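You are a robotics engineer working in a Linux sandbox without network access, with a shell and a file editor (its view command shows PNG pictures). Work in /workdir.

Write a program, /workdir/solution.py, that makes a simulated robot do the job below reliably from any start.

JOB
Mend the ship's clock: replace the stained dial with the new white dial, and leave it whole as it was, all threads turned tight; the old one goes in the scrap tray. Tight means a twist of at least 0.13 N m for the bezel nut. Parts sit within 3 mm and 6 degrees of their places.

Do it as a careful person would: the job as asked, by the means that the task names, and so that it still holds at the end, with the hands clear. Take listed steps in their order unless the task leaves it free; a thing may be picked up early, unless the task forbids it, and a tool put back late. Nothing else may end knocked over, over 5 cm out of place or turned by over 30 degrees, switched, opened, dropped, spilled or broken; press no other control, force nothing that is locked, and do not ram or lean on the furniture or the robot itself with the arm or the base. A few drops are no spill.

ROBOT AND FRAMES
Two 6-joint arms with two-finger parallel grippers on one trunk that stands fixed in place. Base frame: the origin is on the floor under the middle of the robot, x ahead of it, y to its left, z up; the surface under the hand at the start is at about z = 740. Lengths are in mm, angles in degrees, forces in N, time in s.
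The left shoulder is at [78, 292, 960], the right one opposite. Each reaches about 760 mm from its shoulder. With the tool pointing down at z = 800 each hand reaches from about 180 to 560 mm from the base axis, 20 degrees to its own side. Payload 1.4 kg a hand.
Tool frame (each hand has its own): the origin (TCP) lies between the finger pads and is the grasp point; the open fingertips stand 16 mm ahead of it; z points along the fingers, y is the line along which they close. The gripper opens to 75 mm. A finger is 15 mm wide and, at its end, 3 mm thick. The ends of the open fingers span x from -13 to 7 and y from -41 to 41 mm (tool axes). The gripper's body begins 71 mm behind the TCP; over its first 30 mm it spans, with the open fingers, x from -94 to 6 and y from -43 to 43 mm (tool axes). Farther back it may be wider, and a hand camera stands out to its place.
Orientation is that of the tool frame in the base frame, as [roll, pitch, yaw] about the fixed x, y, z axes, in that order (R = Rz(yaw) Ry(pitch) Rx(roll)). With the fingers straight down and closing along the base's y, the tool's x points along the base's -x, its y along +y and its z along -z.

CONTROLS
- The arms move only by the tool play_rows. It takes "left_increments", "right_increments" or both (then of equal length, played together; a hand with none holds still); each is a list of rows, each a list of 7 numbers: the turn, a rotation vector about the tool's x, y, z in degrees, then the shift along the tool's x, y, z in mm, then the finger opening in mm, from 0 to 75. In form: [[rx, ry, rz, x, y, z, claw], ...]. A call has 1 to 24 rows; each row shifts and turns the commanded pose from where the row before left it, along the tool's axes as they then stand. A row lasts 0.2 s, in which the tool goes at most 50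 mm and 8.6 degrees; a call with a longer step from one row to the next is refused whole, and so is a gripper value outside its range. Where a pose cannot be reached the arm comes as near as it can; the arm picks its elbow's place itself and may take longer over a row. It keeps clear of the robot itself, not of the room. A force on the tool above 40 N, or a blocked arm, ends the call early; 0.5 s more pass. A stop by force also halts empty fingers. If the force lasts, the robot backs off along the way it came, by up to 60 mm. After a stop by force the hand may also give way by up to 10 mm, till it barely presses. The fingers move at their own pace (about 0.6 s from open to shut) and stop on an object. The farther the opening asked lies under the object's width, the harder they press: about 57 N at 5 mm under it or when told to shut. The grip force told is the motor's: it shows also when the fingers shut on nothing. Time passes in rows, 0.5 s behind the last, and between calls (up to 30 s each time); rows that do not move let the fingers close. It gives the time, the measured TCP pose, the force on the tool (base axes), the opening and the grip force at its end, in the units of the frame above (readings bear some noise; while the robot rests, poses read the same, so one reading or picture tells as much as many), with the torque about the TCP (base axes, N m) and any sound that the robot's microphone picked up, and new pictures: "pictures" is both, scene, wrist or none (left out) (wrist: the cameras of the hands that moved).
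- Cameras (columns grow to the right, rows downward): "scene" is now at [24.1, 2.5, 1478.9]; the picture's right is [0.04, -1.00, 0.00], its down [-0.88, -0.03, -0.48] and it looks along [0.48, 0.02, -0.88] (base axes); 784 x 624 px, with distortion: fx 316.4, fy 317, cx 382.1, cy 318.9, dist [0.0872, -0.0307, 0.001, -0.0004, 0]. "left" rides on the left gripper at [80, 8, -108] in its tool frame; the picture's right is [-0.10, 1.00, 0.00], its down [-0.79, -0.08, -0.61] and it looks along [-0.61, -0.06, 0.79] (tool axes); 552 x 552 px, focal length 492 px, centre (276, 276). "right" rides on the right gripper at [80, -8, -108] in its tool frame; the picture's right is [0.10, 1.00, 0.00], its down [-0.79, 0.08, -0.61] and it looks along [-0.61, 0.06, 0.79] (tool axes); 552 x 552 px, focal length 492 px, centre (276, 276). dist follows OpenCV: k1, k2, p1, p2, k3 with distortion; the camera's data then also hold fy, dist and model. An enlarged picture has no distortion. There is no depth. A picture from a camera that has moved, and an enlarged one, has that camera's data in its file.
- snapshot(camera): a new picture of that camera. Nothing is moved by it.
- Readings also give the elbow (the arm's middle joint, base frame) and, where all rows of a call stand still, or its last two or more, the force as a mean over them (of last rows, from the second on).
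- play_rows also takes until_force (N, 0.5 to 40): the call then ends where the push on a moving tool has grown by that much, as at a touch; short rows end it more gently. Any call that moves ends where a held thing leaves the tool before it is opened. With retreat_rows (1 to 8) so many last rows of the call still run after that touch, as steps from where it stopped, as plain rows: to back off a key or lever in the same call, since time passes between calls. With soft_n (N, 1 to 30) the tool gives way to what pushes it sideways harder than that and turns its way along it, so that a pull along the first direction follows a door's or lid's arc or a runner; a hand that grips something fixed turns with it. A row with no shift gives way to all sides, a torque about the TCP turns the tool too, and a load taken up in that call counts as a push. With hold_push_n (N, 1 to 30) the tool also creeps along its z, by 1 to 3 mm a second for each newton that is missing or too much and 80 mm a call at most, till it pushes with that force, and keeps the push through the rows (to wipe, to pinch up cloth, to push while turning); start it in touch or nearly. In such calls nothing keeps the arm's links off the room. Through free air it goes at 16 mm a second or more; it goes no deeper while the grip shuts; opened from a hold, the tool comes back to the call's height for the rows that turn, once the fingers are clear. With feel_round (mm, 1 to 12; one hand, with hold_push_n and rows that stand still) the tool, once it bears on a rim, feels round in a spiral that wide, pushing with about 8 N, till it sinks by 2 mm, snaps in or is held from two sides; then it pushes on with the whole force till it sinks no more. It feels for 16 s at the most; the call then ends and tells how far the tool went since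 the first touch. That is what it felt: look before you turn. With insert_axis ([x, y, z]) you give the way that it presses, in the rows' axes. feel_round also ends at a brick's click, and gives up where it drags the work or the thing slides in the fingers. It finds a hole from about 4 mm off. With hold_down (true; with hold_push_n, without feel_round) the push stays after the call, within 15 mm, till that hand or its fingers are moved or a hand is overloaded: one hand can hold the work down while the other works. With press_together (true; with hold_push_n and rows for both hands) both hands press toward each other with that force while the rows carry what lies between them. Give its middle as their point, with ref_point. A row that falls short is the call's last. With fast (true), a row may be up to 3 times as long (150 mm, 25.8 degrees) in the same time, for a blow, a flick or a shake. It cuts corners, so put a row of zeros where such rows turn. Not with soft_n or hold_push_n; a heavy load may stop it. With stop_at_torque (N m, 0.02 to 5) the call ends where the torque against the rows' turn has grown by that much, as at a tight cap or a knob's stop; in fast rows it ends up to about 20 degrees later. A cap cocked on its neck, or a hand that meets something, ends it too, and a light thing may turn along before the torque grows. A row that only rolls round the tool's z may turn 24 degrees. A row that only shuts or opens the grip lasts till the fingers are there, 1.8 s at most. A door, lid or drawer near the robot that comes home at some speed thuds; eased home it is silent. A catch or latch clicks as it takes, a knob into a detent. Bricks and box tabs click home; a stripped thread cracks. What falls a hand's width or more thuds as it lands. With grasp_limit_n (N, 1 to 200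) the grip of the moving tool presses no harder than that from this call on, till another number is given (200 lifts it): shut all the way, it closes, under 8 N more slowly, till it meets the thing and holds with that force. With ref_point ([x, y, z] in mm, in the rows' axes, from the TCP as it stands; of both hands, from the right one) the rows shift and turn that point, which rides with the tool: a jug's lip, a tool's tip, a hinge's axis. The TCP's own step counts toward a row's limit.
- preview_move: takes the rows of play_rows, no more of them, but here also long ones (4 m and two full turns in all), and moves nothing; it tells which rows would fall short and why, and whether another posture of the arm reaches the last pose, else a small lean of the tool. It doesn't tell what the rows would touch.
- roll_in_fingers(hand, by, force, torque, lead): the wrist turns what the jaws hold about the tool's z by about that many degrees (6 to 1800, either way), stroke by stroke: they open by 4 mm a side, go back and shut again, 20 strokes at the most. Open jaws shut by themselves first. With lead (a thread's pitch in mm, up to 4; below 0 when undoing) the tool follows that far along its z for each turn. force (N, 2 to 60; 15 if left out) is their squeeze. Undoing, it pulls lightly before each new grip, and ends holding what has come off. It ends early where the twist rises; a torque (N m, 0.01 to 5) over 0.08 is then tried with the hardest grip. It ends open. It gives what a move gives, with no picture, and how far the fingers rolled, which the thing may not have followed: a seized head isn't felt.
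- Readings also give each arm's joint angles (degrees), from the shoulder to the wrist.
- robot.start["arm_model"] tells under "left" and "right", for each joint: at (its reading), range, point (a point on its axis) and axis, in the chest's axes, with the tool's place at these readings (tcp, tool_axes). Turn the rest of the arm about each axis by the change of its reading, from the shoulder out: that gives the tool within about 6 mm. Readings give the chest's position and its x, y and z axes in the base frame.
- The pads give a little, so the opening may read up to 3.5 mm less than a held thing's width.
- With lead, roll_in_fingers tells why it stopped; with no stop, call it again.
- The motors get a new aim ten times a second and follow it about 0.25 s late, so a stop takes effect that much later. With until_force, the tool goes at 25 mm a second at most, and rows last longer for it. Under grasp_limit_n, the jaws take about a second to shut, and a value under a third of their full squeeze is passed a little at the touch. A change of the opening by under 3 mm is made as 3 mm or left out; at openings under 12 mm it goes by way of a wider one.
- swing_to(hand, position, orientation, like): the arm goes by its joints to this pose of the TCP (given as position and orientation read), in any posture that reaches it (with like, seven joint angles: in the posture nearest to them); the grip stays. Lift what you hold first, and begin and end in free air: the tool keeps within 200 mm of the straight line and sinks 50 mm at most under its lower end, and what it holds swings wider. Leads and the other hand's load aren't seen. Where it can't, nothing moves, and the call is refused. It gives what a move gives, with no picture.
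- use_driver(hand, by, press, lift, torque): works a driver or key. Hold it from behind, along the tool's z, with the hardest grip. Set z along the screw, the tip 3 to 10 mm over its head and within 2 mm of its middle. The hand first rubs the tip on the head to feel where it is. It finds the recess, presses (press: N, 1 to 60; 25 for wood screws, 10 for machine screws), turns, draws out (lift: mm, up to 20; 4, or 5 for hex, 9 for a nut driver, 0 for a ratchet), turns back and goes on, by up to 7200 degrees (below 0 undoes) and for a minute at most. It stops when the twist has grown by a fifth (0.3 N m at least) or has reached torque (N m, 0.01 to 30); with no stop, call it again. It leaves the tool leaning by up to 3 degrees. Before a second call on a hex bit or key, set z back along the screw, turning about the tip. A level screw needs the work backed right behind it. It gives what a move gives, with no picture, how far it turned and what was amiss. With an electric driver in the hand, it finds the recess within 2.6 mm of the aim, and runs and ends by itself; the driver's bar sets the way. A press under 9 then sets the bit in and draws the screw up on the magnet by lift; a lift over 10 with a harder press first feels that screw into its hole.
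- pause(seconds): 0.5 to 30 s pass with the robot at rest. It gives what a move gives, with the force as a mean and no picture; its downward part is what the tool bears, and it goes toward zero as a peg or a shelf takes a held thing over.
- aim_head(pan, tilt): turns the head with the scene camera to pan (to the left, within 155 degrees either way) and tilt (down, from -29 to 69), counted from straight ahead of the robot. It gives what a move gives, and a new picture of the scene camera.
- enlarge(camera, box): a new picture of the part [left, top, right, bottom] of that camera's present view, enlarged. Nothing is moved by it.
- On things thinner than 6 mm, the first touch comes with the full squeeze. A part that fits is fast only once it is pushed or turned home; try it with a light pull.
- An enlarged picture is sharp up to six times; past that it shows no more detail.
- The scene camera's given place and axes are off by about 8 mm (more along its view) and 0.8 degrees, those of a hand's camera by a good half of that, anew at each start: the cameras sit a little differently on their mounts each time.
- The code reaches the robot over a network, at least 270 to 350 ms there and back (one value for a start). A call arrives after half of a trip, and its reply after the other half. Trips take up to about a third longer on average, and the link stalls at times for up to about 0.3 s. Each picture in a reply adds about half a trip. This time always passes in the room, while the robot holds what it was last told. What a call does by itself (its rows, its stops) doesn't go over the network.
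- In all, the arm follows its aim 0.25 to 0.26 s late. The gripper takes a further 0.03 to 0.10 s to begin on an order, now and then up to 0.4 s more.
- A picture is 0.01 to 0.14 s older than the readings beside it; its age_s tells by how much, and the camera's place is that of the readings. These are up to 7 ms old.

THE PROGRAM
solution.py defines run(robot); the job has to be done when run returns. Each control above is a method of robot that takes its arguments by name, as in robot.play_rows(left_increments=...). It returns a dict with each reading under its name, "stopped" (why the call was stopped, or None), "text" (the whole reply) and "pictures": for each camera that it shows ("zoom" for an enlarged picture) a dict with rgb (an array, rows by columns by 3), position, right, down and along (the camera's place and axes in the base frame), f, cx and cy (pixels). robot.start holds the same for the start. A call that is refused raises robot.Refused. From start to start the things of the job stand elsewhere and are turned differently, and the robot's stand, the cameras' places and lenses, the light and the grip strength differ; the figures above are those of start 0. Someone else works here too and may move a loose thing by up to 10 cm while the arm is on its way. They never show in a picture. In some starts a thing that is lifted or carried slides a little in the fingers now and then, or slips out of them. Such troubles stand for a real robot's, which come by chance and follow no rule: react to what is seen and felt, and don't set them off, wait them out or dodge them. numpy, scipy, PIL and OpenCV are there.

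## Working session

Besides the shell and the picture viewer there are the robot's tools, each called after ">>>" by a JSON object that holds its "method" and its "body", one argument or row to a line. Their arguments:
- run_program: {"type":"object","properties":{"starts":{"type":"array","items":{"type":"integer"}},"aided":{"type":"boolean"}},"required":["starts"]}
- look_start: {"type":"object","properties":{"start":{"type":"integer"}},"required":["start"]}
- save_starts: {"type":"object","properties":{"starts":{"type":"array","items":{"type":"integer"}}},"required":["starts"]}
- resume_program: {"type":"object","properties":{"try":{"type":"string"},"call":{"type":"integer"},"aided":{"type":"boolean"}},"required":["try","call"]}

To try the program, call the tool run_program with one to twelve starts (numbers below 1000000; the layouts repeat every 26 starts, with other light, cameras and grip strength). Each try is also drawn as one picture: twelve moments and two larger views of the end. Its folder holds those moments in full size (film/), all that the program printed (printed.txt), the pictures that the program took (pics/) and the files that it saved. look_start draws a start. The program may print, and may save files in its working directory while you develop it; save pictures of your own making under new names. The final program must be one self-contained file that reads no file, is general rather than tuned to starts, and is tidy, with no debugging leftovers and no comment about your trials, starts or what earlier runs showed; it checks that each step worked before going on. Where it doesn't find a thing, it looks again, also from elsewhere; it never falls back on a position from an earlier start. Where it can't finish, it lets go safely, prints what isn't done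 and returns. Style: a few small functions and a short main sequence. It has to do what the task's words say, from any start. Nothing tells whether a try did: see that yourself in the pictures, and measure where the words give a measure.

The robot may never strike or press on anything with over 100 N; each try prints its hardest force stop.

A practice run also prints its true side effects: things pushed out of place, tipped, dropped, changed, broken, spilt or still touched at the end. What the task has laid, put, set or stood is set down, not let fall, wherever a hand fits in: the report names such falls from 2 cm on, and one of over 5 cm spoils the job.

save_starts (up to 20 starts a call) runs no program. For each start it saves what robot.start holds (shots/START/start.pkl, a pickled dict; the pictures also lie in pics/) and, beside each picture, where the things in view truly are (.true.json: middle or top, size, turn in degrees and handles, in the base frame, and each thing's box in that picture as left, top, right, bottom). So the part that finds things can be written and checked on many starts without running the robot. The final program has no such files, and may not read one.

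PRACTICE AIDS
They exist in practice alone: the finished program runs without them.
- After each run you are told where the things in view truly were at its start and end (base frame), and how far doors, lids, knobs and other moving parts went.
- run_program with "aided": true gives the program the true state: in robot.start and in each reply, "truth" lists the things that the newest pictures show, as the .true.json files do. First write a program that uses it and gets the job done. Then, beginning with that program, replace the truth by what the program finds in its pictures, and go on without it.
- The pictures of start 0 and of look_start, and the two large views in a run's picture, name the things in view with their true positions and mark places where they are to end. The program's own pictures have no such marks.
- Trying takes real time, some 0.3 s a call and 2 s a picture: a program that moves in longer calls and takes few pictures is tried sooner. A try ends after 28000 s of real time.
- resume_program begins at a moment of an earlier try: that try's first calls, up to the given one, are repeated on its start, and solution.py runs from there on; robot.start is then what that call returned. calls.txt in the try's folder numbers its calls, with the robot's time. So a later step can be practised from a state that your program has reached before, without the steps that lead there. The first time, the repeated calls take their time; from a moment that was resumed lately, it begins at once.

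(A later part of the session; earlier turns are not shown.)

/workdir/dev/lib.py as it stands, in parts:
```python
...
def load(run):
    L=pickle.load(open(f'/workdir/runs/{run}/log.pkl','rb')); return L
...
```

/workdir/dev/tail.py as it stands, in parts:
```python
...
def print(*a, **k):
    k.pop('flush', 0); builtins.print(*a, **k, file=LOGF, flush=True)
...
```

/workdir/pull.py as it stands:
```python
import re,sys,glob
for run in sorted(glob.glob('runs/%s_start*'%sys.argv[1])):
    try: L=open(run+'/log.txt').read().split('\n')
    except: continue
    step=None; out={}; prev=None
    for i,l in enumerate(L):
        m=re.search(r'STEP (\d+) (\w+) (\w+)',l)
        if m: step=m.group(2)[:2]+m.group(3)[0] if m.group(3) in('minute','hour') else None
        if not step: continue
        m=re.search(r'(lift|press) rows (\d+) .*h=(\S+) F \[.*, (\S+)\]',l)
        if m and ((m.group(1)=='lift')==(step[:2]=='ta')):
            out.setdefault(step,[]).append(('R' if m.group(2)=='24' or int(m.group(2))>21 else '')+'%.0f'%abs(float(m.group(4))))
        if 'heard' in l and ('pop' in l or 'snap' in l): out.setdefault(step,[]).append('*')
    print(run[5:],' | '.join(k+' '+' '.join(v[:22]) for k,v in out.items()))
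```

>>> {"method": "run_program", "body": {
  "starts": [13,15,19,22,24,2,6,14,16,17,21,1],
  "aided": true
}}

```text
start 13: the program ran to its end; ended at 2239 s after 872 calls; force stops 1, the hardest at 40 N; side effects: none; picture: runs/027_start13/film.png
truly, at the start (base frame, mm): clock case middle [452.0, 47.0, 783.0], turned -89.0 degrees; white dial middle [395.0, 258.0, 745.0], turned 110.0 degrees; glazed bezel middle [437.0, 47.0, 800.0], turned -89.0 degrees; hour hand middle [452.0, 56.0, 792.0], turned -89.0 degrees; minute hand middle [455.0, 33.0, 800.0], turned -89.0 degrees; bezel nut middle [484.0, -14.0, 822.0], turned -89.0 degrees; bezel nut middle [481.0, 109.0, 822.0], turned -89.0 degrees; bezel nut middle [376.0, 45.0, 822.0], turned -89.0 degrees; stained dial middle [449.0, 47.0, 789.0], turned -89.0 degrees; scrap tray top [430.0, -182.0, 744.0], turned -90.0 degrees; scrap tray middle [430.0, -182.0, 748.0], turned -90.0 degrees; ship clock leaflet middle [671.0, 49.0, 873.0], turned -94.0 degrees
truly, at the end (base frame, mm): clock case middle [452.0, 47.0, 783.0], turned -89.0 degrees; white dial middle [449.0, 47.0, 789.0], turned -89.0 degrees; glazed bezel middle [437.0, 47.0, 800.0], turned -89.0 degrees; hour hand middle [452.0, 56.0, 792.0], turned -89.0 degrees; minute hand middle [454.0, 33.0, 800.0], turned -89.0 degrees; bezel nut middle [484.0, -14.0, 822.0], turned 46.0 degrees; bezel nut middle [481.0, 109.0, 822.0], turned 134.0 degrees; bezel nut middle [376.0, 46.0, 822.0], turned 75.0 degrees; stained dial middle [432.0, -183.0, 749.0], turned -44.0 degrees; scrap tray top [430.0, -182.0, 744.0], turned -90.0 degrees; red lock knob middle [288.0, 522.0, 746.0], turned -90.0 degrees;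 steel clamp nut middle [230.0, 522.0, 747.0], turned -90.0 degrees; rest saddle middle [366.0, 524.0, 759.0], turned -90.0 degrees; tailstock middle [458.0, 519.0, 780.0], turned -90.0 degrees; tail runner middle [300.0, 632.0, 766.0], turned -90.0 degrees; scrap tray middle [430.0, -182.0, 748.0], turned -90.0 degrees
ALL DONE
calls 872 sim 2238.9 real 7092

start 15: the program ran to its end; ended at 937 s after 395 calls; force stops 0; side effects: none; picture: runs/027_start15/film.png
truly, at the start (base frame, mm): clock case middle [321.0, 9.0, 783.0], turned -76.0 degrees; white dial middle [488.0, 315.0, 745.0], turned -94.0 degrees; glazed bezel middle [306.0, 6.0, 800.0], turned -76.0 degrees; hour hand middle [319.0, 18.0, 792.0], turned -76.0 degrees; minute hand middle [326.0, -4.0, 800.0], turned -76.0 degrees; bezel nut middle [365.0, -43.0, 822.0], turned -76.0 degrees; bezel nut middle [335.0, 76.0, 822.0], turned -76.0 degrees; bezel nut middle [247.0, -9.0, 822.0], turned -76.0 degrees; stained dial middle [317.0, 8.0, 789.0], turned -76.0 degrees; scrap tray top [430.0, -232.0, 744.0], turned -90.0 degrees; scrap tray middle [430.0, -232.0, 748.0], turned -90.0 degrees; ship clock leaflet middle [643.0, -110.0, 873.0], turned -93.0 degrees; red lock knob middle [288.0, 472.0, 746.0], turned -90.0 degrees; steel clamp nut middle [230.0, 472.0, 747.0], turned -90.0 degrees; rest saddle middle [367.0, 474.0, 759.0], turned -90.0 degrees
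truly, at the end (base frame, mm): clock case middle [315.0, 10.0, 783.0], turned -80.0 degrees; white dial middle [488.0, 315.0, 745.0], turned -94.0 degrees; glazed bezel middle [285.0, -178.0, 756.0], turned -167.0 degrees; hour hand middle [315.0, 18.0, 792.0], turned -90.0 degrees; minute hand middle [407.0, 156.0, 744.0], turned -60.0 degrees; bezel nut middle [377.0, -96.0, 746.0], turned 95.0 degrees; bezel nut middle [323.0, 127.0, 746.0], turned 137.0 degrees; bezel nut middle [429.0, -87.0, 746.0], turned 23.0 degrees; stained dial middle [311.0, 10.0, 789.0], turned -80.0 degrees; scrap tray top [430.0, -232.0, 744.0], turned -90.0 degrees; steel clamp nut middle [230.0, 472.0, 747.0], turned -90.0 degrees; red lock knob middle [288.0, 472.0, 746.0], turned -90.0 degrees; rest saddle middle [367.0, 474.0, 759.0], turned -90.0 degrees; scrap tray middle [430.0, -232.0, 748.0], turned -90.0 degrees; tail runner middle [300.0, 582.0, 766.0], turned -90.0 degrees; tailstock middle [458.0, 469.0, 780.0], turned -90.0 degrees
GAVE UP take_off has failed for the hour hand
calls 395 sim 937.2 real 3127

start 19: the program ran to its end; ended at 925 s after 392 calls; force stops 0; side effects: none; picture: runs/027_start19/film.png
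truly, at the start (base frame, mm): clock case middle [399.0, 22.0, 783.0], turned -122.0 degrees; white dial middle [564.0, 230.0, 745.0], turned 65.0 degrees; glazed bezel middle [386.0, 30.0, 800.0], turned -122.0 degrees; hour hand middle [404.0, 29.0, 792.0], turned -122.0 degrees; minute hand middle [393.0, 8.0, 800.0], turned -122.0 degrees; bezel nut middle [392.0, -46.0, 822.0], turned -122.0 degrees; bezel nut middle [457.0, 58.0, 822.0], turned -122.0 degrees; bezel nut middle [334.0, 62.0, 822.0], turned -122.0 degrees; stained dial middle [396.0, 24.0, 789.0], turned -122.0 degrees; scrap tray top [530.0, -182.0, 744.0], turned -90.0 degrees; scrap tray middle [530.0, -182.0, 748.0], turned -90.0 degrees; steel clamp nut middle [330.0, 522.0, 747.0], turned -90.0 degrees; red lock knob middle [388.0, 522.0, 746.0], turned -90.0 degrees
truly, at the end (base frame, mm): clock case middle [399.0, 18.0, 783.0], turned -125.0 degrees; white dial middle [395.0, 20.0, 789.0], turned -125.0 degrees; glazed bezel middle [391.0, 201.0, 756.0], turned -58.0 degrees; hour hand middle [404.0, 26.0, 792.0], turned -124.0 degrees; minute hand middle [325.0, 95.0, 745.0], turned 18.0 degrees; bezel nut middle [321.0, -86.0, 746.0], turned -28.0 degrees; bezel nut middle [475.0, 113.0, 746.0], turned 57.0 degrees; bezel nut middle [320.0, 103.0, 746.0], turned 103.0 degrees; stained dial middle [528.0, -189.0, 749.0], turned -166.0 degrees; scrap tray top [530.0, -182.0, 744.0], turned -90.0 degrees; steel clamp nut middle [330.0, 522.0, 747.0], turned -90.0 degrees; red lock knob middle [388.0, 522.0, 746.0], turned -90.0 degrees; rest saddle middle [467.0, 524.0, 759.0], turned -90.0 degrees; tail runner middle [400.0, 632.0, 766.0], turned -90.0 degrees; tailstock middle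 [558.0, 519.0, 780.0], turned -90.0 degrees; scrap tray middle [530.0, -182.0, 748.0], turned -90.0 degrees
GAVE UP install has failed for the minute hand
calls 392 sim 925.1 real 2698

start 22: the program ran to its end; ended at 470 s after 181 calls; force stops 0; side effects: none; picture: runs/027_start22/film.png
truly, at the start (base frame, mm): clock case middle [370.0, 48.0, 783.0], turned -74.0 degrees; white dial middle [432.0, 277.0, 745.0], turned -8.0 degrees; glazed bezel middle [355.0, 44.0, 800.0], turned -74.0 degrees; hour hand middle [368.0, 57.0, 792.0], turned -74.0 degrees; minute hand middle [376.0, 35.0, 800.0], turned -74.0 degrees; bezel nut middle [415.0, -3.0, 822.0], turned -74.0 degrees; bezel nut middle [382.0, 116.0, 822.0], turned -74.0 degrees; bezel nut middle [296.0, 28.0, 822.0], turned -74.0 degrees; stained dial middle [366.0, 47.0, 789.0], turned -74.0 degrees; scrap tray top [430.0, -182.0, 744.0], turned -90.0 degrees; scrap tray middle [430.0, -182.0, 748.0], turned -90.0 degrees; ship clock leaflet middle [657.0, 7.0, 873.0], turned -92.0 degrees; rest saddle middle [367.0, 524.0, 759.0], turned -90.0 degrees; red lock knob middle [288.0, 522.0, 746.0], turned -90.0 degrees; tailstock middle [458.0, 519.0, 780.0], turned -90.0 degrees
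truly, at the end (base frame, mm): clock case middle [370.0, 49.0, 783.0], turned -74.0 degrees; white dial middle [432.0, 277.0, 745.0], turned -8.0 degrees; glazed bezel middle [285.0, 198.0, 756.0], turned -50.0 degrees; hour hand middle [367.0, 57.0, 792.0], turned -74.0 degrees; minute hand middle [370.0, 72.0, 789.0], turned -25.0 degrees; bezel nut middle [294.0, -51.0, 746.0], turned 64.0 degrees; bezel nut middle [423.0, 186.0, 746.0], turned 112.0 degrees; bezel nut middle [254.0, -3.0, 746.0], turned 91.0 degrees; stained dial middle [366.0, 48.0, 789.0], turned -74.0 degrees; scrap tray top [430.0, -182.0, 744.0], turned -90.0 degrees; red lock knob middle [288.0, 522.0, 746.0], turned -90.0 degrees; steel clamp nut middle [230.0, 522.0, 747.0], turned -90.0 degrees; rest saddle middle [367.0, 524.0, 759.0], turned -90.0 degrees; tailstock middle [458.0, 519.0, 780.0], turned -90.0 degrees; tail runner middle [300.0, 632.0, 766.0], turned -90.0 degrees; scrap tray middle [430.0, -182.0, 748.0], turned -90.0 degrees
GAVE UP take_off has failed for the minute hand
calls 181 sim 469.6 real 1473

start 24: the program ran to its end; ended at 1225 s after 474 calls; force stops 0; side effects: none; picture: runs/027_start24/film.png
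truly, at the start (base frame, mm): clock case middle [351.0, 113.0, 783.0], turned -103.0 degrees; white dial middle [275.0, 308.0, 745.0], turned 41.0 degrees; glazed bezel middle [336.0, 116.0, 800.0], turned -103.0 degrees; hour hand middle [353.0, 121.0, 792.0], turned -103.0 degrees; minute hand middle [350.0, 98.0, 800.0], turned -103.0 degrees; bezel nut middle [367.0, 46.0, 822.0], turned -103.0 degrees; bezel nut middle [394.0, 166.0, 822.0], turned -103.0 degrees; bezel nut middle [276.0, 130.0, 822.0], turned -103.0 degrees; stained dial middle [347.0, 114.0, 789.0], turned -103.0 degrees; scrap tray top [574.0, 34.0, 744.0], turned -45.0 degrees; ship clock leaflet middle [486.0, 424.0, 873.0], turned -34.0 degrees; scrap tray middle [574.0, 34.0, 748.0], turned -45.0 degrees; tailstock middle [98.0, 549.0, 780.0], turned -45.0 degrees; rest saddle middle [30.0, 488.0, 759.0], turned -45.0 degrees
truly, at the end (base frame, mm): clock case middle [347.0, 119.0, 783.0], turned -102.0 degrees; white dial middle [344.0, 120.0, 789.0], turned -103.0 degrees; glazed bezel middle [447.0, 235.0, 756.0], turned -51.0 degrees; hour hand middle [349.0, 128.0, 792.0], turned -103.0 degrees; minute hand middle [538.0, 200.0, 744.0], turned -51.0 degrees; bezel nut middle [382.0, -7.0, 746.0], turned 70.0 degrees; bezel nut middle [493.0, 162.0, 746.0], turned 73.0 degrees; bezel nut middle [316.0, -5.0, 746.0], turned 65.0 degrees; stained dial middle [570.0, 40.0, 749.0], turned -86.0 degrees; scrap tray top [574.0, 34.0, 744.0], turned -45.0 degrees; ship clock leaflet middle [486.0, 424.0, 873.0], turned -34.0 degrees; tailstock middle [98.0, 549.0, 780.0], turned -45.0 degrees; rest saddle middle [30.0, 488.0, 759.0], turned -45.0 degrees
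GAVE UP install has failed for the minute hand
calls 474 sim 1224.8 real 3373

start 2: the program ran to its end; ended at 1038 s after 438 calls; force stops 0; side effects: none; picture: runs/027_start2/film.png
truly, at the start (base frame, mm): clock case middle [390.0, 77.0, 783.0], turned -51.0 degrees; white dial middle [293.0, 304.0, 745.0], turned 162.0 degrees; glazed bezel middle [378.0, 67.0, 800.0], turned -51.0 degrees; hour hand middle [385.0, 83.0, 792.0], turned -51.0 degrees; minute hand middle [401.0, 67.0, 800.0], turned -51.0 degrees; bezel nut middle [452.0, 48.0, 822.0], turned -51.0 degrees; bezel nut middle [374.0, 143.0, 822.0], turned -51.0 degrees; bezel nut middle [331.0, 28.0, 822.0], turned -51.0 degrees; stained dial middle [387.0, 74.0, 789.0], turned -51.0 degrees; scrap tray top [430.0, -182.0, 744.0], turned -90.0 degrees; scrap tray middle [430.0, -182.0, 748.0], turned -90.0 degrees; ship clock leaflet middle [663.0, 86.0, 873.0], turned -103.0 degrees
truly, at the end (base frame, mm): clock case middle [389.0, 76.0, 783.0], turned -51.0 degrees; white dial middle [386.0, 74.0, 789.0], turned -51.0 degrees; glazed bezel middle [451.0, 278.0, 756.0], turned -34.0 degrees; hour hand middle [368.0, 105.0, 797.0], turned -74.0 degrees; minute hand middle [287.0, -88.0, 744.0], turned -1.0 degrees; bezel nut middle [321.0, -30.0, 746.0], turned 97.0 degrees; bezel nut middle [345.0, 188.0, 746.0], turned -163.0 degrees; bezel nut middle [287.0, 4.0, 746.0], turned 91.0 degrees; stained dial middle [436.0, -178.0, 749.0], turned -34.0 degrees; scrap tray top [430.0, -182.0, 744.0], turned -90.0 degrees; red lock knob middle [288.0, 522.0, 746.0], turned -90.0 degrees; steel clamp nut middle [230.0, 522.0, 747.0], turned -90.0 degrees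; rest saddle middle [367.0, 524.0, 759.0], turned -90.0 degrees; tailstock middle [458.0, 519.0, 780.0], turned -90.0 degrees; tail runner middle [300.0, 632.0, 766.0], turned -90.0 degrees; scrap tray middle [430.0, -182.0, 748.0], turned -90.0 degrees
GAVE UP install has failed for the hour hand
calls 438 sim 1037.7 real 2832

start 6: the program ran to its end; ended at 1560 s after 631 calls; force stops 0; side effects: none; picture: runs/027_start6/film.png
truly, at the start (base frame, mm): clock case middle [273.0, 100.0, 783.0], turned -96.0 degrees; white dial middle [399.0, -74.0, 745.0], turned 17.0 degrees; glazed bezel middle [258.0, 102.0, 800.0], turned -96.0 degrees; hour hand middle [274.0, 109.0, 792.0], turned -96.0 degrees; minute hand middle [273.0, 86.0, 800.0], turned -96.0 degrees; bezel nut middle [296.0, 36.0, 822.0], turned -96.0 degrees; bezel nut middle [309.0, 158.0, 822.0], turned -96.0 degrees; bezel nut middle [197.0, 109.0, 822.0], turned -96.0 degrees; stained dial middle [269.0, 101.0, 789.0], turned -96.0 degrees; scrap tray top [430.0, -232.0, 744.0], turned -90.0 degrees; red lock knob middle [288.0, 472.0, 746.0], turned -90.0 degrees; rest saddle middle [366.0, 474.0, 759.0], turned -90.0 degrees; steel clamp nut middle [230.0, 472.0, 747.0], turned -90.0 degrees; scrap tray middle [430.0, -232.0, 748.0], turned -90.0 degrees; tailstock middle [458.0, 469.0, 780.0], turned -90.0 degrees; tail runner middle [300.0, 582.0, 766.0], turned -90.0 degrees
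truly, at the end (base frame, mm): clock case middle [273.0, 101.0, 783.0], turned -97.0 degrees; white dial middle [270.0, 101.0, 789.0], turned -96.0 degrees; glazed bezel middle [258.0, 102.0, 800.0], turned -97.0 degrees; hour hand middle [274.0, 109.0, 792.0], turned -96.0 degrees; minute hand middle [274.0, 86.0, 800.0], turned -96.0 degrees; bezel nut middle [296.0, 36.0, 822.0], turned 20.0 degrees; bezel nut middle [310.0, 158.0, 822.0], turned 41.0 degrees; bezel nut middle [197.0, 110.0, 822.0], turned -55.0 degrees; stained dial middle [433.0, -235.0, 749.0], turned -142.0 degrees; scrap tray top [430.0, -232.0, 744.0], turned -90.0 degrees; red lock knob middle [288.0, 472.0, 746.0], turned -90.0 degrees; steel clamp nut middle [230.0, 472.0, 747.0], turned -90.0 degrees; rest saddle middle [366.0, 474.0, 759.0], turned -90.0 degrees; tail runner middle [300.0, 582.0, 766.0], turned -90.0 degrees; tailstock middle [458.0, 469.0, 780.0], turned -90.0 degrees; scrap tray middle [430.0, -232.0, 748.0], turned -90.0 degrees
ALL DONE
calls 631 sim 1559.6 real 5453

start 14: the program ran to its end; ended at 1494 s after 587 calls; force stops 0; side effects: none; picture: runs/027_start14/film.png
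truly, at the start (base frame, mm): clock case middle [269.0, 45.0, 783.0], turned -61.0 degrees; white dial middle [496.0, 0.0, 745.0], turned 11.0 degrees; glazed bezel middle [256.0, 38.0, 800.0], turned -61.0 degrees; hour hand middle [265.0, 53.0, 792.0], turned -61.0 degrees; minute hand middle [278.0, 34.0, 800.0], turned -61.0 degrees; bezel nut middle [326.0, 6.0, 822.0], turned -61.0 degrees; bezel nut middle [266.0, 114.0, 822.0], turned -61.0 degrees; bezel nut middle [203.0, 8.0, 822.0], turned -61.0 degrees; stained dial middle [266.0, 44.0, 789.0], turned -61.0 degrees; scrap tray top [430.0, -182.0, 744.0], turned -90.0 degrees; scrap tray middle [430.0, -182.0, 748.0], turned -90.0 degrees; ship clock leaflet middle [694.0, -25.0, 873.0], turned -91.0 degrees
truly, at the end (base frame, mm): clock case middle [270.0, 45.0, 783.0], turned -61.0 degrees; white dial middle [266.0, 44.0, 789.0], turned -61.0 degrees; glazed bezel middle [256.0, 38.0, 800.0], turned -61.0 degrees; hour hand middle [266.0, 53.0, 792.0], turned -62.0 degrees; minute hand middle [278.0, 34.0, 800.0], turned -62.0 degrees; bezel nut middle [326.0, 6.0, 822.0], turned 21.0 degrees; bezel nut middle [266.0, 114.0, 822.0], turned -163.0 degrees; bezel nut middle [203.0, 8.0, 822.0], turned -86.0 degrees; stained dial middle [430.0, -180.0, 749.0], turned -102.0 degrees; scrap tray top [430.0, -182.0, 744.0], turned -90.0 degrees; red lock knob middle [288.0, 522.0, 746.0], turned -90.0 degrees; steel clamp nut middle [230.0, 522.0, 747.0], turned -90.0 degrees; rest saddle middle [367.0, 524.0, 759.0], turned -90.0 degrees; tail runner middle [300.0, 632.0, 766.0], turned -90.0 degrees; tailstock middle [458.0, 519.0, 780.0], turned -90.0 degrees; scrap tray middle [430.0, -182.0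, 748.0], turned -90.0 degrees
ALL DONE
calls 587 sim 1493.9 real 5331

start 16: the program ran to its end; ended at 1466 s after 571 calls; force stops 0; side effects: none; picture: runs/027_start16/film.png
truly, at the start (base frame, mm): clock case middle [494.0, 72.0, 783.0], turned -94.0 degrees; white dial middle [504.0, 300.0, 745.0], turned -66.0 degrees; glazed bezel middle [479.0, 73.0, 800.0], turned -94.0 degrees; minute hand middle [495.0, 57.0, 800.0], turned -94.0 degrees; bezel nut middle [520.0, 8.0, 822.0], turned -94.0 degrees; bezel nut middle [528.0, 131.0, 822.0], turned -94.0 degrees; bezel nut middle [418.0, 77.0, 822.0], turned -94.0 degrees; stained dial middle [490.0, 72.0, 789.0], turned -94.0 degrees; steel clamp nut middle [330.0, 522.0, 747.0], turned -90.0 degrees; red lock knob middle [388.0, 522.0, 746.0], turned -90.0 degrees; scrap tray middle [530.0, -182.0, 748.0], turned -90.0 degrees; rest saddle middle [467.0, 524.0, 759.0], turned -90.0 degrees; tailstock middle [558.0, 519.0, 780.0], turned -90.0 degrees
truly, at the end (base frame, mm): clock case middle [493.0, 71.0, 783.0], turned -94.0 degrees; white dial middle [601.0, 294.0, 745.0], turned -64.0 degrees; glazed bezel middle [369.0, 221.0, 756.0], turned -151.0 degrees; hour hand middle [388.0, 336.0, 744.0], turned 29.0 degrees; minute hand middle [345.0, -70.0, 744.0], turned -88.0 degrees; bezel nut middle [381.0, 14.0, 746.0], turned -105.0 degrees; bezel nut middle [348.0, 52.0, 746.0], turned 61.0 degrees; bezel nut middle [318.0, 88.0, 746.0], turned 76.0 degrees; stained dial middle [528.0, -187.0, 749.0], turned -140.0 degrees; scrap tray top [530.0, -182.0, 744.0], turned -90.0 degrees; steel clamp nut middle [330.0, 522.0, 747.0], turned -90.0 degrees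; red lock knob middle [388.0, 522.0, 746.0], turned -90.0 degrees; rest saddle middle [467.0, 524.0, 759.0], turned -90.0 degrees; tailstock middle [558.0, 519.0, 780.0], turned -90.0 degrees; scrap tray middle [530.0, -182.0, 748.0], turned -90.0 degrees; black drill chuck middle [328.0, 737.0, 766.0], turned 10.0 degrees
GAVE UP install has failed for the white dial
calls 571 sim 1465.9 real 4768

start 17: the program ran to its end; ended at 1400 s after 541 calls; force stops 0; side effects: none; picture: runs/027_start17/film.png
truly, at the start (base frame, mm): clock case middle [489.0, 79.0, 783.0], turned -141.0 degrees; white dial middle [480.0, 332.0, 745.0], turned -134.0 degrees; glazed bezel middle [479.0, 91.0, 800.0], turned -141.0 degrees; hour hand middle [495.0, 85.0, 792.0], turned -141.0 degrees; minute hand middle [479.0, 68.0, 800.0], turned -141.0 degrees; bezel nut middle [459.0, 17.0, 822.0], turned -141.0 degrees; bezel nut middle [555.0, 94.0, 822.0], turned -141.0 degrees; bezel nut middle [441.0, 139.0, 822.0], turned -141.0 degrees; stained dial middle [486.0, 82.0, 789.0], turned -141.0 degrees; scrap tray top [530.0, -182.0, 744.0], turned -90.0 degrees; scrap tray middle [530.0, -182.0, 748.0], turned -90.0 degrees; red lock knob middle [388.0, 522.0, 746.0], turned -90.0 degrees; rest saddle middle [466.0, 524.0, 759.0], turned -90.0 degrees; ship clock leaflet middle [747.0, 59.0, 873.0], turned -83.0 degrees; tailstock middle [558.0, 519.0, 780.0], turned -90.0 degrees
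truly, at the end (base frame, mm): clock case middle [488.0, 80.0, 783.0], turned -140.0 degrees; white dial middle [486.0, 83.0, 789.0], turned -140.0 degrees; glazed bezel middle [479.0, 92.0, 800.0], turned -141.0 degrees; hour hand middle [495.0, 86.0, 792.0], turned -141.0 degrees; minute hand middle [479.0, 69.0, 800.0], turned -140.0 degrees; bezel nut middle [460.0, 18.0, 822.0], turned 77.0 degrees; bezel nut middle [555.0, 97.0, 822.0], turned -108.0 degrees; bezel nut middle [440.0, 139.0, 822.0], turned 31.0 degrees; stained dial middle [538.0, -180.0, 749.0], turned -175.0 degrees; scrap tray top [530.0, -182.0, 744.0], turned -90.0 degrees; steel clamp nut middle [330.0, 522.0, 747.0], turned -90.0 degrees; red lock knob middle [388.0, 522.0, 746.0], turned -90.0 degrees; rest saddle middle [466.0, 524.0, 759.0], turned -90.0 degrees; tail runner middle [400.0, 632.0, 766.0], turned -90.0 degrees; tailstock middle [558.0, 519.0, 780.0], turned -90.0 degrees; scrap tray middle [530.0, -182.0, 748.0], turned -90.0 degrees
ALL DONE
calls 541 sim 1399.6 real 4856

start 21: the program ran to its end; ended at 2323 s after 915 calls; force stops 0; side effects: none; picture: runs/027_start21/film.png
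truly, at the start (base frame, mm): clock case middle [452.0, 8.0, 783.0], turned -100.0 degrees; white dial middle [241.0, 155.0, 745.0], turned -107.0 degrees; glazed bezel middle [437.0, 11.0, 800.0], turned -100.0 degrees; hour hand middle [454.0, 17.0, 792.0], turned -100.0 degrees; minute hand middle [452.0, -7.0, 800.0], turned -100.0 degrees; bezel nut middle [471.0, -58.0, 822.0], turned -100.0 degrees; bezel nut middle [493.0, 63.0, 822.0], turned -100.0 degrees; bezel nut middle [377.0, 22.0, 822.0], turned -100.0 degrees; stained dial middle [449.0, 9.0, 789.0], turned -100.0 degrees; scrap tray top [430.0, -232.0, 744.0], turned -90.0 degrees; scrap tray middle [430.0, -232.0, 748.0], turned -90.0 degrees; red lock knob middle [288.0, 472.0, 746.0], turned -90.0 degrees; rest saddle middle [367.0, 474.0, 759.0], turned -90.0 degrees; steel clamp nut middle [230.0, 472.0, 747.0], turned -90.0 degrees; ship clock leaflet middle [704.0, 29.0, 873.0], turned -87.0 degrees; tailstock middle [458.0, 469.0, 780.0], turned -90.0 degrees
truly, at the end (base frame, mm): clock case middle [452.0, 9.0, 783.0], turned -100.0 degrees; white dial middle [448.0, 10.0, 789.0], turned -101.0 degrees; glazed bezel middle [436.0, 11.0, 800.0], turned -100.0 degrees; hour hand middle [453.0, 18.0, 792.0], turned -100.0 degrees; minute hand middle [451.0, -6.0, 800.0], turned -100.0 degrees; bezel nut middle [470.0, -57.0, 822.0], turned 90.0 degrees; bezel nut middle [492.0, 64.0, 822.0], turned 134.0 degrees; bezel nut middle [376.0, 22.0, 822.0], turned 81.0 degrees; stained dial middle [430.0, -232.0, 749.0], turned -71.0 degrees; scrap tray top [430.0, -232.0, 744.0], turned -90.0 degrees; red lock knob middle [288.0, 472.0, 746.0], turned -90.0 degrees; steel clamp nut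 middle [230.0, 472.0, 747.0], turned -90.0 degrees; rest saddle middle [367.0, 474.0, 759.0], turned -90.0 degrees; tail runner middle [300.0, 582.0, 766.0], turned -90.0 degrees; tailstock middle [458.0, 469.0, 780.0], turned -90.0 degrees; scrap tray middle [430.0, -232.0, 748.0], turned -90.0 degrees
ALL DONE
calls 915 sim 2323.2 real 8506

start 1: the program ran to its end; ended at 1670 s after 692 calls; force stops 0; side effects: none; picture: runs/027_start1/film.png
truly, at the start (base frame, mm): clock case middle [487.0, 65.0, 783.0], turned -110.0 degrees; white dial middle [491.0, 292.0, 745.0], turned -86.0 degrees; glazed bezel middle [472.0, 70.0, 800.0], turned -110.0 degrees; hour hand middle [490.0, 73.0, 792.0], turned -110.0 degrees; minute hand middle [484.0, 51.0, 800.0], turned -110.0 degrees; bezel nut middle [494.0, -3.0, 822.0], turned -110.0 degrees; bezel nut middle [536.0, 113.0, 822.0], turned -110.0 degrees; bezel nut middle [415.0, 91.0, 822.0], turned -110.0 degrees; stained dial middle [483.0, 66.0, 789.0], turned -110.0 degrees; scrap tray top [419.0, -141.0, 744.0], turned -83.0 degrees; steel clamp nut middle [280.0, 472.0, 747.0], turned -90.0 degrees; tail runner middle [350.0, 582.0, 766.0], turned -90.0 degrees; red lock knob middle [338.0, 472.0, 746.0], turned -90.0 degrees; rest saddle middle [417.0, 474.0, 759.0], turned -90.0 degrees; black drill chuck middle [278.0, 687.0, 766.0], turned 10.0 degrees; scrap tray middle [419.0, -141.0, 748.0], turned -83.0 degrees
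truly, at the end (base frame, mm): clock case middle [569.0, 51.0, 783.0], turned -22.0 degrees; white dial middle [567.0, 48.0, 789.0], turned -23.0 degrees; glazed bezel middle [564.0, 37.0, 801.0], turned -22.0 degrees; hour hand middle [561.0, 54.0, 792.0], turned -22.0 degrees; minute hand middle [583.0, 47.0, 800.0], turned -23.0 degrees; bezel nut middle [637.0, 56.0, 822.0], turned -4.0 degrees; bezel nut middle [524.0, 102.0, 827.0], turned -100.0 degrees; bezel nut middle [364.0, 73.0, 746.0], turned 112.0 degrees; stained dial middle [423.0, -141.0, 749.0], turned -112.0 degrees; scrap tray top [419.0, -141.0, 744.0], turned -83.0 degrees; steel clamp nut middle [280.0, 472.0, 747.0], turned -90.0 degrees; red lock knob middle [338.0, 472.0, 746.0], turned -90.0 degrees; rest saddle middle [417.0, 474.0, 759.0], turned -90.0 degrees; tail runner middle [350.0, 582.0, 766.0], turned -90.0 degrees; tailstock middle [508.0, 469.0, 780.0], turned -90.0 degrees; scrap tray middle [419.0, -141.0, 748.0], turned -83.0 degrees
GAVE UP screw_on has failed for the bezel nut
calls 692 sim 1669.7 real 5649
```

```bash
cd /workdir; for r in runs/027_*; do echo "== $r"; grep -E "^[a-z_]+: |GAVE|DROPPED" $r/log.txt | cut -c1-110 | uniq -c | head -14; done
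```

```text
== runs/027_start1
      1 take_off: the bezel does not come up
      1 take_off: the fingers have missed the minute hand
      2 take_off: the minute hand does not come up
      1 screw_on: the clock is not in its place
      5 screw_on: a nut is out of reach
      1 [690 1659s 5636r] GAVE UP screw_on has failed for the bezel nut
== runs/027_start13
      1 take_off: the bezel does not come up
      1 [193 536s 1773r] DROPPED hour hand [469.6   32.08]
      1 take_off: dropped on purpose
      1 [258 673s 2106r] DROPPED white dial [451.57  19.41]
      1 install: dropped on purpose
      1 install: the white dial does not sit right
      1 install: the clock is not in its place
      1 [471 1147s 3375r] DROPPED minute hand [465.7   20.46]
      1 install: dropped on purpose
      1 install: stopped in row 6 (left hand): the force on the tool passed its limit at 40 N (the readings are from a
      1 install: stopped in row 3 (left hand): the held thing left the tool; the commanded pose is now the measured on
== runs/027_start14
      1 take_off: the hour hand does not come up
== runs/027_start15
      1 take_off: the minute hand does not come up
      6 take_off: the hour hand does not come up
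      1 [393 930s 3114r] GAVE UP take_off has failed for the hour hand
== runs/027_start16
      4 unscrew: a nut is out of reach
      4 take_off: the minute hand does not come up
      5 take_off: the hour hand does not come up
      1 install: the white dial is not in its place
      5 install: no grip serves for the white dial
      1 [570 1432s 4698r] GAVE UP install has failed for the white dial
== runs/027_start17
== runs/027_start19
      1 unscrew: stopped in row 7 (right hand): the held thing left the tool; the commanded pose is now the measured o
      1 unscrew: stopped in row 9 (right hand): the held thing left the tool; the commanded pose is now the measured o
      1 [70 185s 634r] DROPPED bezel nut [348.24 -23.99]
      1 unscrew: dropped on purpose
      1 [235 592s 1769r] DROPPED hour hand [404.21  22.48]
      1 take_off: dropped on purpose
      1 [381 890s 2620r] DROPPED minute hand [303.69  89.73]
      1 install: dropped on purpose
      5 install: no grip serves for the minute hand
      1 [391 917s 2687r] GAVE UP install has failed for the minute hand
== runs/027_start2
      1 [142 395s 1338r] DROPPED minute hand [397.49  54.02]
      1 take_off: dropped on purpose
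      1 [272 657s 2024r] DROPPED hour hand [364.83  83.45]
      1 install: dropped on purpose
      1 install: the fingers do not get down beside the hour hand
      1 install: the hour hand is not in its place
      2 install: the hour hand is lost
      1 install: the hour hand is not in its place
      1 [436 1029s 2821r] GAVE UP install has failed for the hour hand
== runs/027_start21
      1 take_off: the minute hand does not come up
      1 take_off: the hour hand does not come up
      2 install: the bezel does not go home
== runs/027_start22
      1 [140 396s 1299r] DROPPED minute hand [360.5   90.24]
      1 take_off: dropped on purpose
      5 take_off: no grip serves for the minute hand
      1 [180 461s 1461r] GAVE UP take_off has failed for the minute hand
== runs/027_start24
      1 install: the minute hand is not in its place
      5 install: the minute hand is lost
      1 [473 1220s 3364r] GAVE UP install has failed for the minute hand
== runs/027_start6
      1 take_off: the hour hand does not come up
```

```bash
cd /workdir; awk '/STEP 5/{p=1} p' runs/027_start15/log.txt | grep -v "fit@" | cut -c1-215 | head -30; python pull.py 027
```

```text
[188 487s 1580r] STEP 5 take_off hour hand
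[196 504s 1614r]   touch tip [315.95  -2.43  44.9 ] head 47.9 z [ 0.15 -0.26] aim-read [-2.57 -1.52 -9.63] F [-0.3, -0.9, 4.4] T [0.0, 0.0, -0.05] w 23.0 0.1
   [200 play_rows] heard: pop
   [201 play_rows] heard: snap
[209 525s 1678r]   touch tip [321.4    4.18  45.28] head 58.1 z [-0.11 -0.1 ] aim-read [-1.32 -1.95 -8.12] F [1.1, 1.2, 3.7] T [-0.07, 0.03, 0.03] w 23.2 0.1
[210 526s 1687r] take hour hand rel[ 0.09  0.53 -0.31  0.   -0.   -0.  ] h=-0.3 tip [322.33   3.98  45.25] head 58.1 z [ 0.51 -0.29] aim-read [-2.02 -1.85 -8.12] F [2.17, 2.03, 3.86] T [-0.02, 0.19, 0.0] w 11.5 60.0
[211 528s 1700r]   lift rows 7 [-1.17  0.94  2.32  0.32  0.95  0.06] h=2.3 F [1.5, 0.8, -7.8]
[212 532s 1726r]   lift rows 17 [-1.46  0.37  2.44  0.55  1.    0.01] h=2.4 F [-1.0, -1.2, -12.2]
[213 537s 1752r]   lift rows 17 [-1.66  0.51  2.35  0.54  1.01 -0.14] h=2.3 F [-0.2, 0.3, -8.2]
[214 541s 1774r]   lift rows 17 [-1.66  0.53  2.25  0.53  1.01 -0.17] h=2.2 F [0.8, -0.2, -9.6]
[215 545s 1795r]   lift rows 17 [-1.55  0.5   1.93  0.53  1.01 -0.17] h=1.9 F [-4.1, -5.7, -8.1]
take_off: the hour hand does not come up
[224 562s 1840r] gauge hour hand -> [-0.07  0.33  0.2  -0.7   0.92  0.75] tip [317.63   1.03 140.61] head -48.3 z [ 3.47 -4.07] aim-read [ 4.36  2.2  -1.07] F [-3.76, 2.87, -0.8] T [-0.04, 0.03, 0.0] w 74.8 0.1
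[224 562s 1840r] SEEK hour hand [323.02   3.53 787.  ] yaw 67 tilt 0 home [('hour hand', [318, 18, 791], -75, 0)]
[232 579s 1877r]   touch tip [317.09  -3.45  44.94] head 47.6 z [-0.07 -0.14] aim-read [-2.73  0.12 -9.36] F [1.3, 0.7, 3.9] T [-0.03, -0.03, 0.01] w 22.5 0.1
   [236 play_rows] heard: pop
   [237 play_rows] heard: snap
[245 600s 1953r]   touch tip [323.88   3.68  44.69] head 77.6 z [0.03 0.07] aim-read [-2.65 -0.09 -6.65] F [0.5, 0.1, 3.3] T [-0.01, -0.01, -0.02] w 23.0 0.1
[246 602s 1963r] take hour hand rel[-0.01  0.06 -0.92  0.    0.    0.  ] h=-0.9 tip [322.97   3.59  44.95] head 77.9 z [-0.31  0.07] aim-read [-2.05  0.21 -6.85] F [-1.71, -1.92, 2.6] T [-0.02, -0.07, -0.03] w 11.0 
[247 604s 1977r]   lift rows 7 [-1.31  0.43  1.39  0.16  0.42  0.17] h=1.4 F [-3.3, -4.7, -10.7]
[248 608s 2012r]   lift rows 17 [-1.11  0.52  1.74  0.37  0.64  0.6 ] h=1.7 F [-0.2, 0.4, -9.8]
[249 612s 2048r]   lift rows 17 [-1.26  0.1   1.65  0.26  0.72  0.67] h=1.7 F [-0.9, -2.2, -10.2]
[250 616s 2080r]   lift rows 17 [-1.18  0.15  1.67  0.37  0.83  0.88] h=1.7 F [-1.7, -0.1, -8.3]
[251 621s 2112r]   lift rows 17 [-1.25 -0.24  1.75  0.17  0.71  0.75] h=1.7 F [0.7, 0.7, -9.3]
take_off: the hour hand does not come up
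[260 637s 2156r] gauge hour hand -> [ 0.26 -0.17  0.81 -0.19  0.81  1.12] tip [320.26   3.19 138.21] head -48.5 z [ 3.04 -3.93] aim-read [1.38 1.14 1.13] F [-3.18, 3.12, -1.08] T [0.04, 0.02, 0.0] w 74.8 0.2
[260 637s 2156r] SEEK hour hand [322.24   4.41 787.  ] yaw 68 tilt 0 home [('hour hand', [318, 18, 792], -74, 0)]
[268 654s 2189r]   touch tip [316.44  -1.15  43.85] head 47.7 z [ 0.57 -0.19] aim-read [-0.71 -1.55 -6.93] F [-1.3, -0.7, 2.8] T [0.03, 0.02, 0.04] w 22.0 0.0
   [271 play_rows] heard: pop
   [272 play_rows] heard: snap
027_start1 tam * * * * 8 6 5 6 6 * * 7 6 7 7 6 * 2 | tah * 0 0 | inh 5 9 11 14 18 * 20 | inm 4 8 10 14 18 20 * 20
027_start13 tam * 0 | tah * * 8 8 7 * 0 2 0 | inh 4 8 12 15 17 20 23 27 * 31 | inm 6 8 11 14 17 * 19
027_start14 tam * * 12 * 0 | tah * * 10 10 9 8 10 * 1 1 | inh 5 11 16 * 21 | inm 7 12 * 17
027_start15 tam * * 12 9 9 9 10 * 0 | tah * * 8 12 8 10 8 * * 11 10 10 8 9 * * 12 10 9 10 8 *
027_start16 tam * * 8 6 8 6 6 * * 7 6 6 6 8 * * 8 8 7 7 6 * | tah * * 5 6 6 6 6 * * 6 6 6 5 4 * * 10 6 5 5 5 *
027_start17 tam * 1 | tah * 1 1 | inh 4 8 11 15 17 22 22 * 26 | inm 6 8 * 10
027_start19 tam * * * 1 | tah * * 8 * 0 0 0 | inh 6 8 11 16 20 * 21
027_start2 tam * 2 1 | tah * * * 2 0
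027_start21 tam * * 7 6 6 8 5 * 0 | tah * * 6 6 5 6 4 * * * 1 1 | inh 4 9 11 14 16 * 20 | inm 5 9 12 * 14
027_start22 tam * 0
027_start24 tam * * 12 * 1 | tah * * 11 14 14 13 * 0 | inh 7 13 18 24 * 30
027_start6 tam * 2 | tah * * 7 8 7 7 7 * * 7 8 7 * 0 | inh 5 10 * 11 | inm 8 * 14
```

```bash
cd /workdir; cat > dev/prys.py <<'E'
import pickle,glob,sys,numpy as np
from scipy.spatial.transform import Rotation as R
np.set_printoptions(precision=1,suppress=True,linewidth=200)
def pose(r,s): return np.array(r[s+'_position']),R.from_euler('xyz',r[s+'_orientation'],degrees=True)
for f in sorted(glob.glob('runs/%s_start*/log.pkl'%sys.argv[1])):
    st,log,F=pickle.load(open(f,'rb'))[:3]; cnt=0
    for n,(name,a,r) in enumerate(x[:3] for x in log):
        if 'heard' in r['text'] and 'pop' in r['text'] and name=='play_rows':
            s='left' if 'left_increments' in a else 'right'
            k=n
            while log[k][0]=='play_rows' and abs(log[k][2][s+'_width']-11)<2.5 and k>n-14: k-=1
            k+=1
            if len(a[s+'_increments'])>4: continue
            p0,R0=pose(log[k][2],s); o=[]
            for j in range(k+1,n+3):
                if log[j][0]!='play_rows': break
                p,Rr=pose(log[j][2],s); h=[l for l in log[j][2]['text'].split('\n') if l.startswith('heard')]
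                o.append('%.1f%s'%(-(R0.inv()*Rr).as_rotvec(degrees=True)[1],'('+h[0][7:]+')' if h else ''))
            cnt+=1
            if cnt<5: print(f[9:-8],n+1,'w%.1f'%log[k][2][s+'_width'],' '.join(o))
E
python dev/prys.py 027
```

```text
start1 163 w11.2 -0.1 0.7 1.4(pop) 1.4(snap) 1.4
start1 191 w11.2 0.0 0.8 1.7(pop) 1.8(snap) 1.6
start1 225 w11.2 0.1 0.8 1.7(pop) 1.8(snap) 1.6
start1 259 w11.2 0.2 0.9 1.9 3.1(pop) 3.1 2.7
start13 148 w10.6 0.1 1.2(pop) 1.4 0.9
start13 175 w11.0 0.3 1.3(pop) 1.3(snap) 0.7
start14 143 w10.8 -0.0 0.6(pop) 0.5(snap) 0.2
start14 173 w11.5 0.0 1.3(pop) 1.3(snap) 0.7
start14 209 w11.5 0.1 0.8 2.1(pop) 2.4 1.9
start15 139 w11.2 -0.0 0.9(pop) 0.9(snap) 0.5
start15 171 w11.0 -0.0 1.0(pop) 0.9 0.7
start15 200 w11.2 -0.1 0.8 2.0(pop) 2.0(snap) 1.5
start15 236 w11.2 0.0 0.6 2.0(pop) 2.0(snap) 1.6
start16 165 w10.7 0.1 0.6 1.4(pop) 1.6(snap) 1.3
start16 197 w10.9 0.0 1.0(pop) 0.9(snap) 0.6
start16 229 w10.9 0.3 1.3(pop) 1.7(snap) 1.6
start16 261 w10.9 0.1 1.0(pop) 1.1(snap) 0.6
start17 137 w10.9 -0.0 1.4(pop) 1.3 0.8
start17 164 w11.2 0.0 1.1(pop) 1.1 0.8
start19 192 w11.1 -0.2 0.4(pop) 0.4(snap) -0.2
start19 220 w11.6 -0.1 0.8 1.6(pop) 1.0(snap) 0.5
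start2 129 w11.1 -0.0 0.4 1.3(pop) 1.4 0.9
start2 182 w11.0 -0.1 -0.1 0.8(pop) 0.6(snap) 0.2
start21 131 w10.8 -0.3 0.6(pop) 0.5(snap) 0.1
start21 163 w10.8 -0.0 0.5
start21 198 w11.5 -0.0 0.6 1.1(pop) 1.0(snap) 0.5
start21 232 w11.5 -0.1 0.4 1.1(pop) 1.1(snap) 0.8
start22 127 w11.2 0.0 1.2(pop) 1.2 0.7
start24 126 w11.2 0.1 0.5(pop) 0.6(snap) 0.1
start24 154 w10.9 0.0 1.0(pop) 1.0(snap) 0.6
start6 158 w11.0 -0.5 -0.1 0.5 1.9(pop) 1.7 1.5
start6 186 w11.0 0.2 1.1(pop) 1.3(snap) 0.5
start6 222 w11.3 0.0 1.1 1.9(pop) 1.9(snap) 1.0
```

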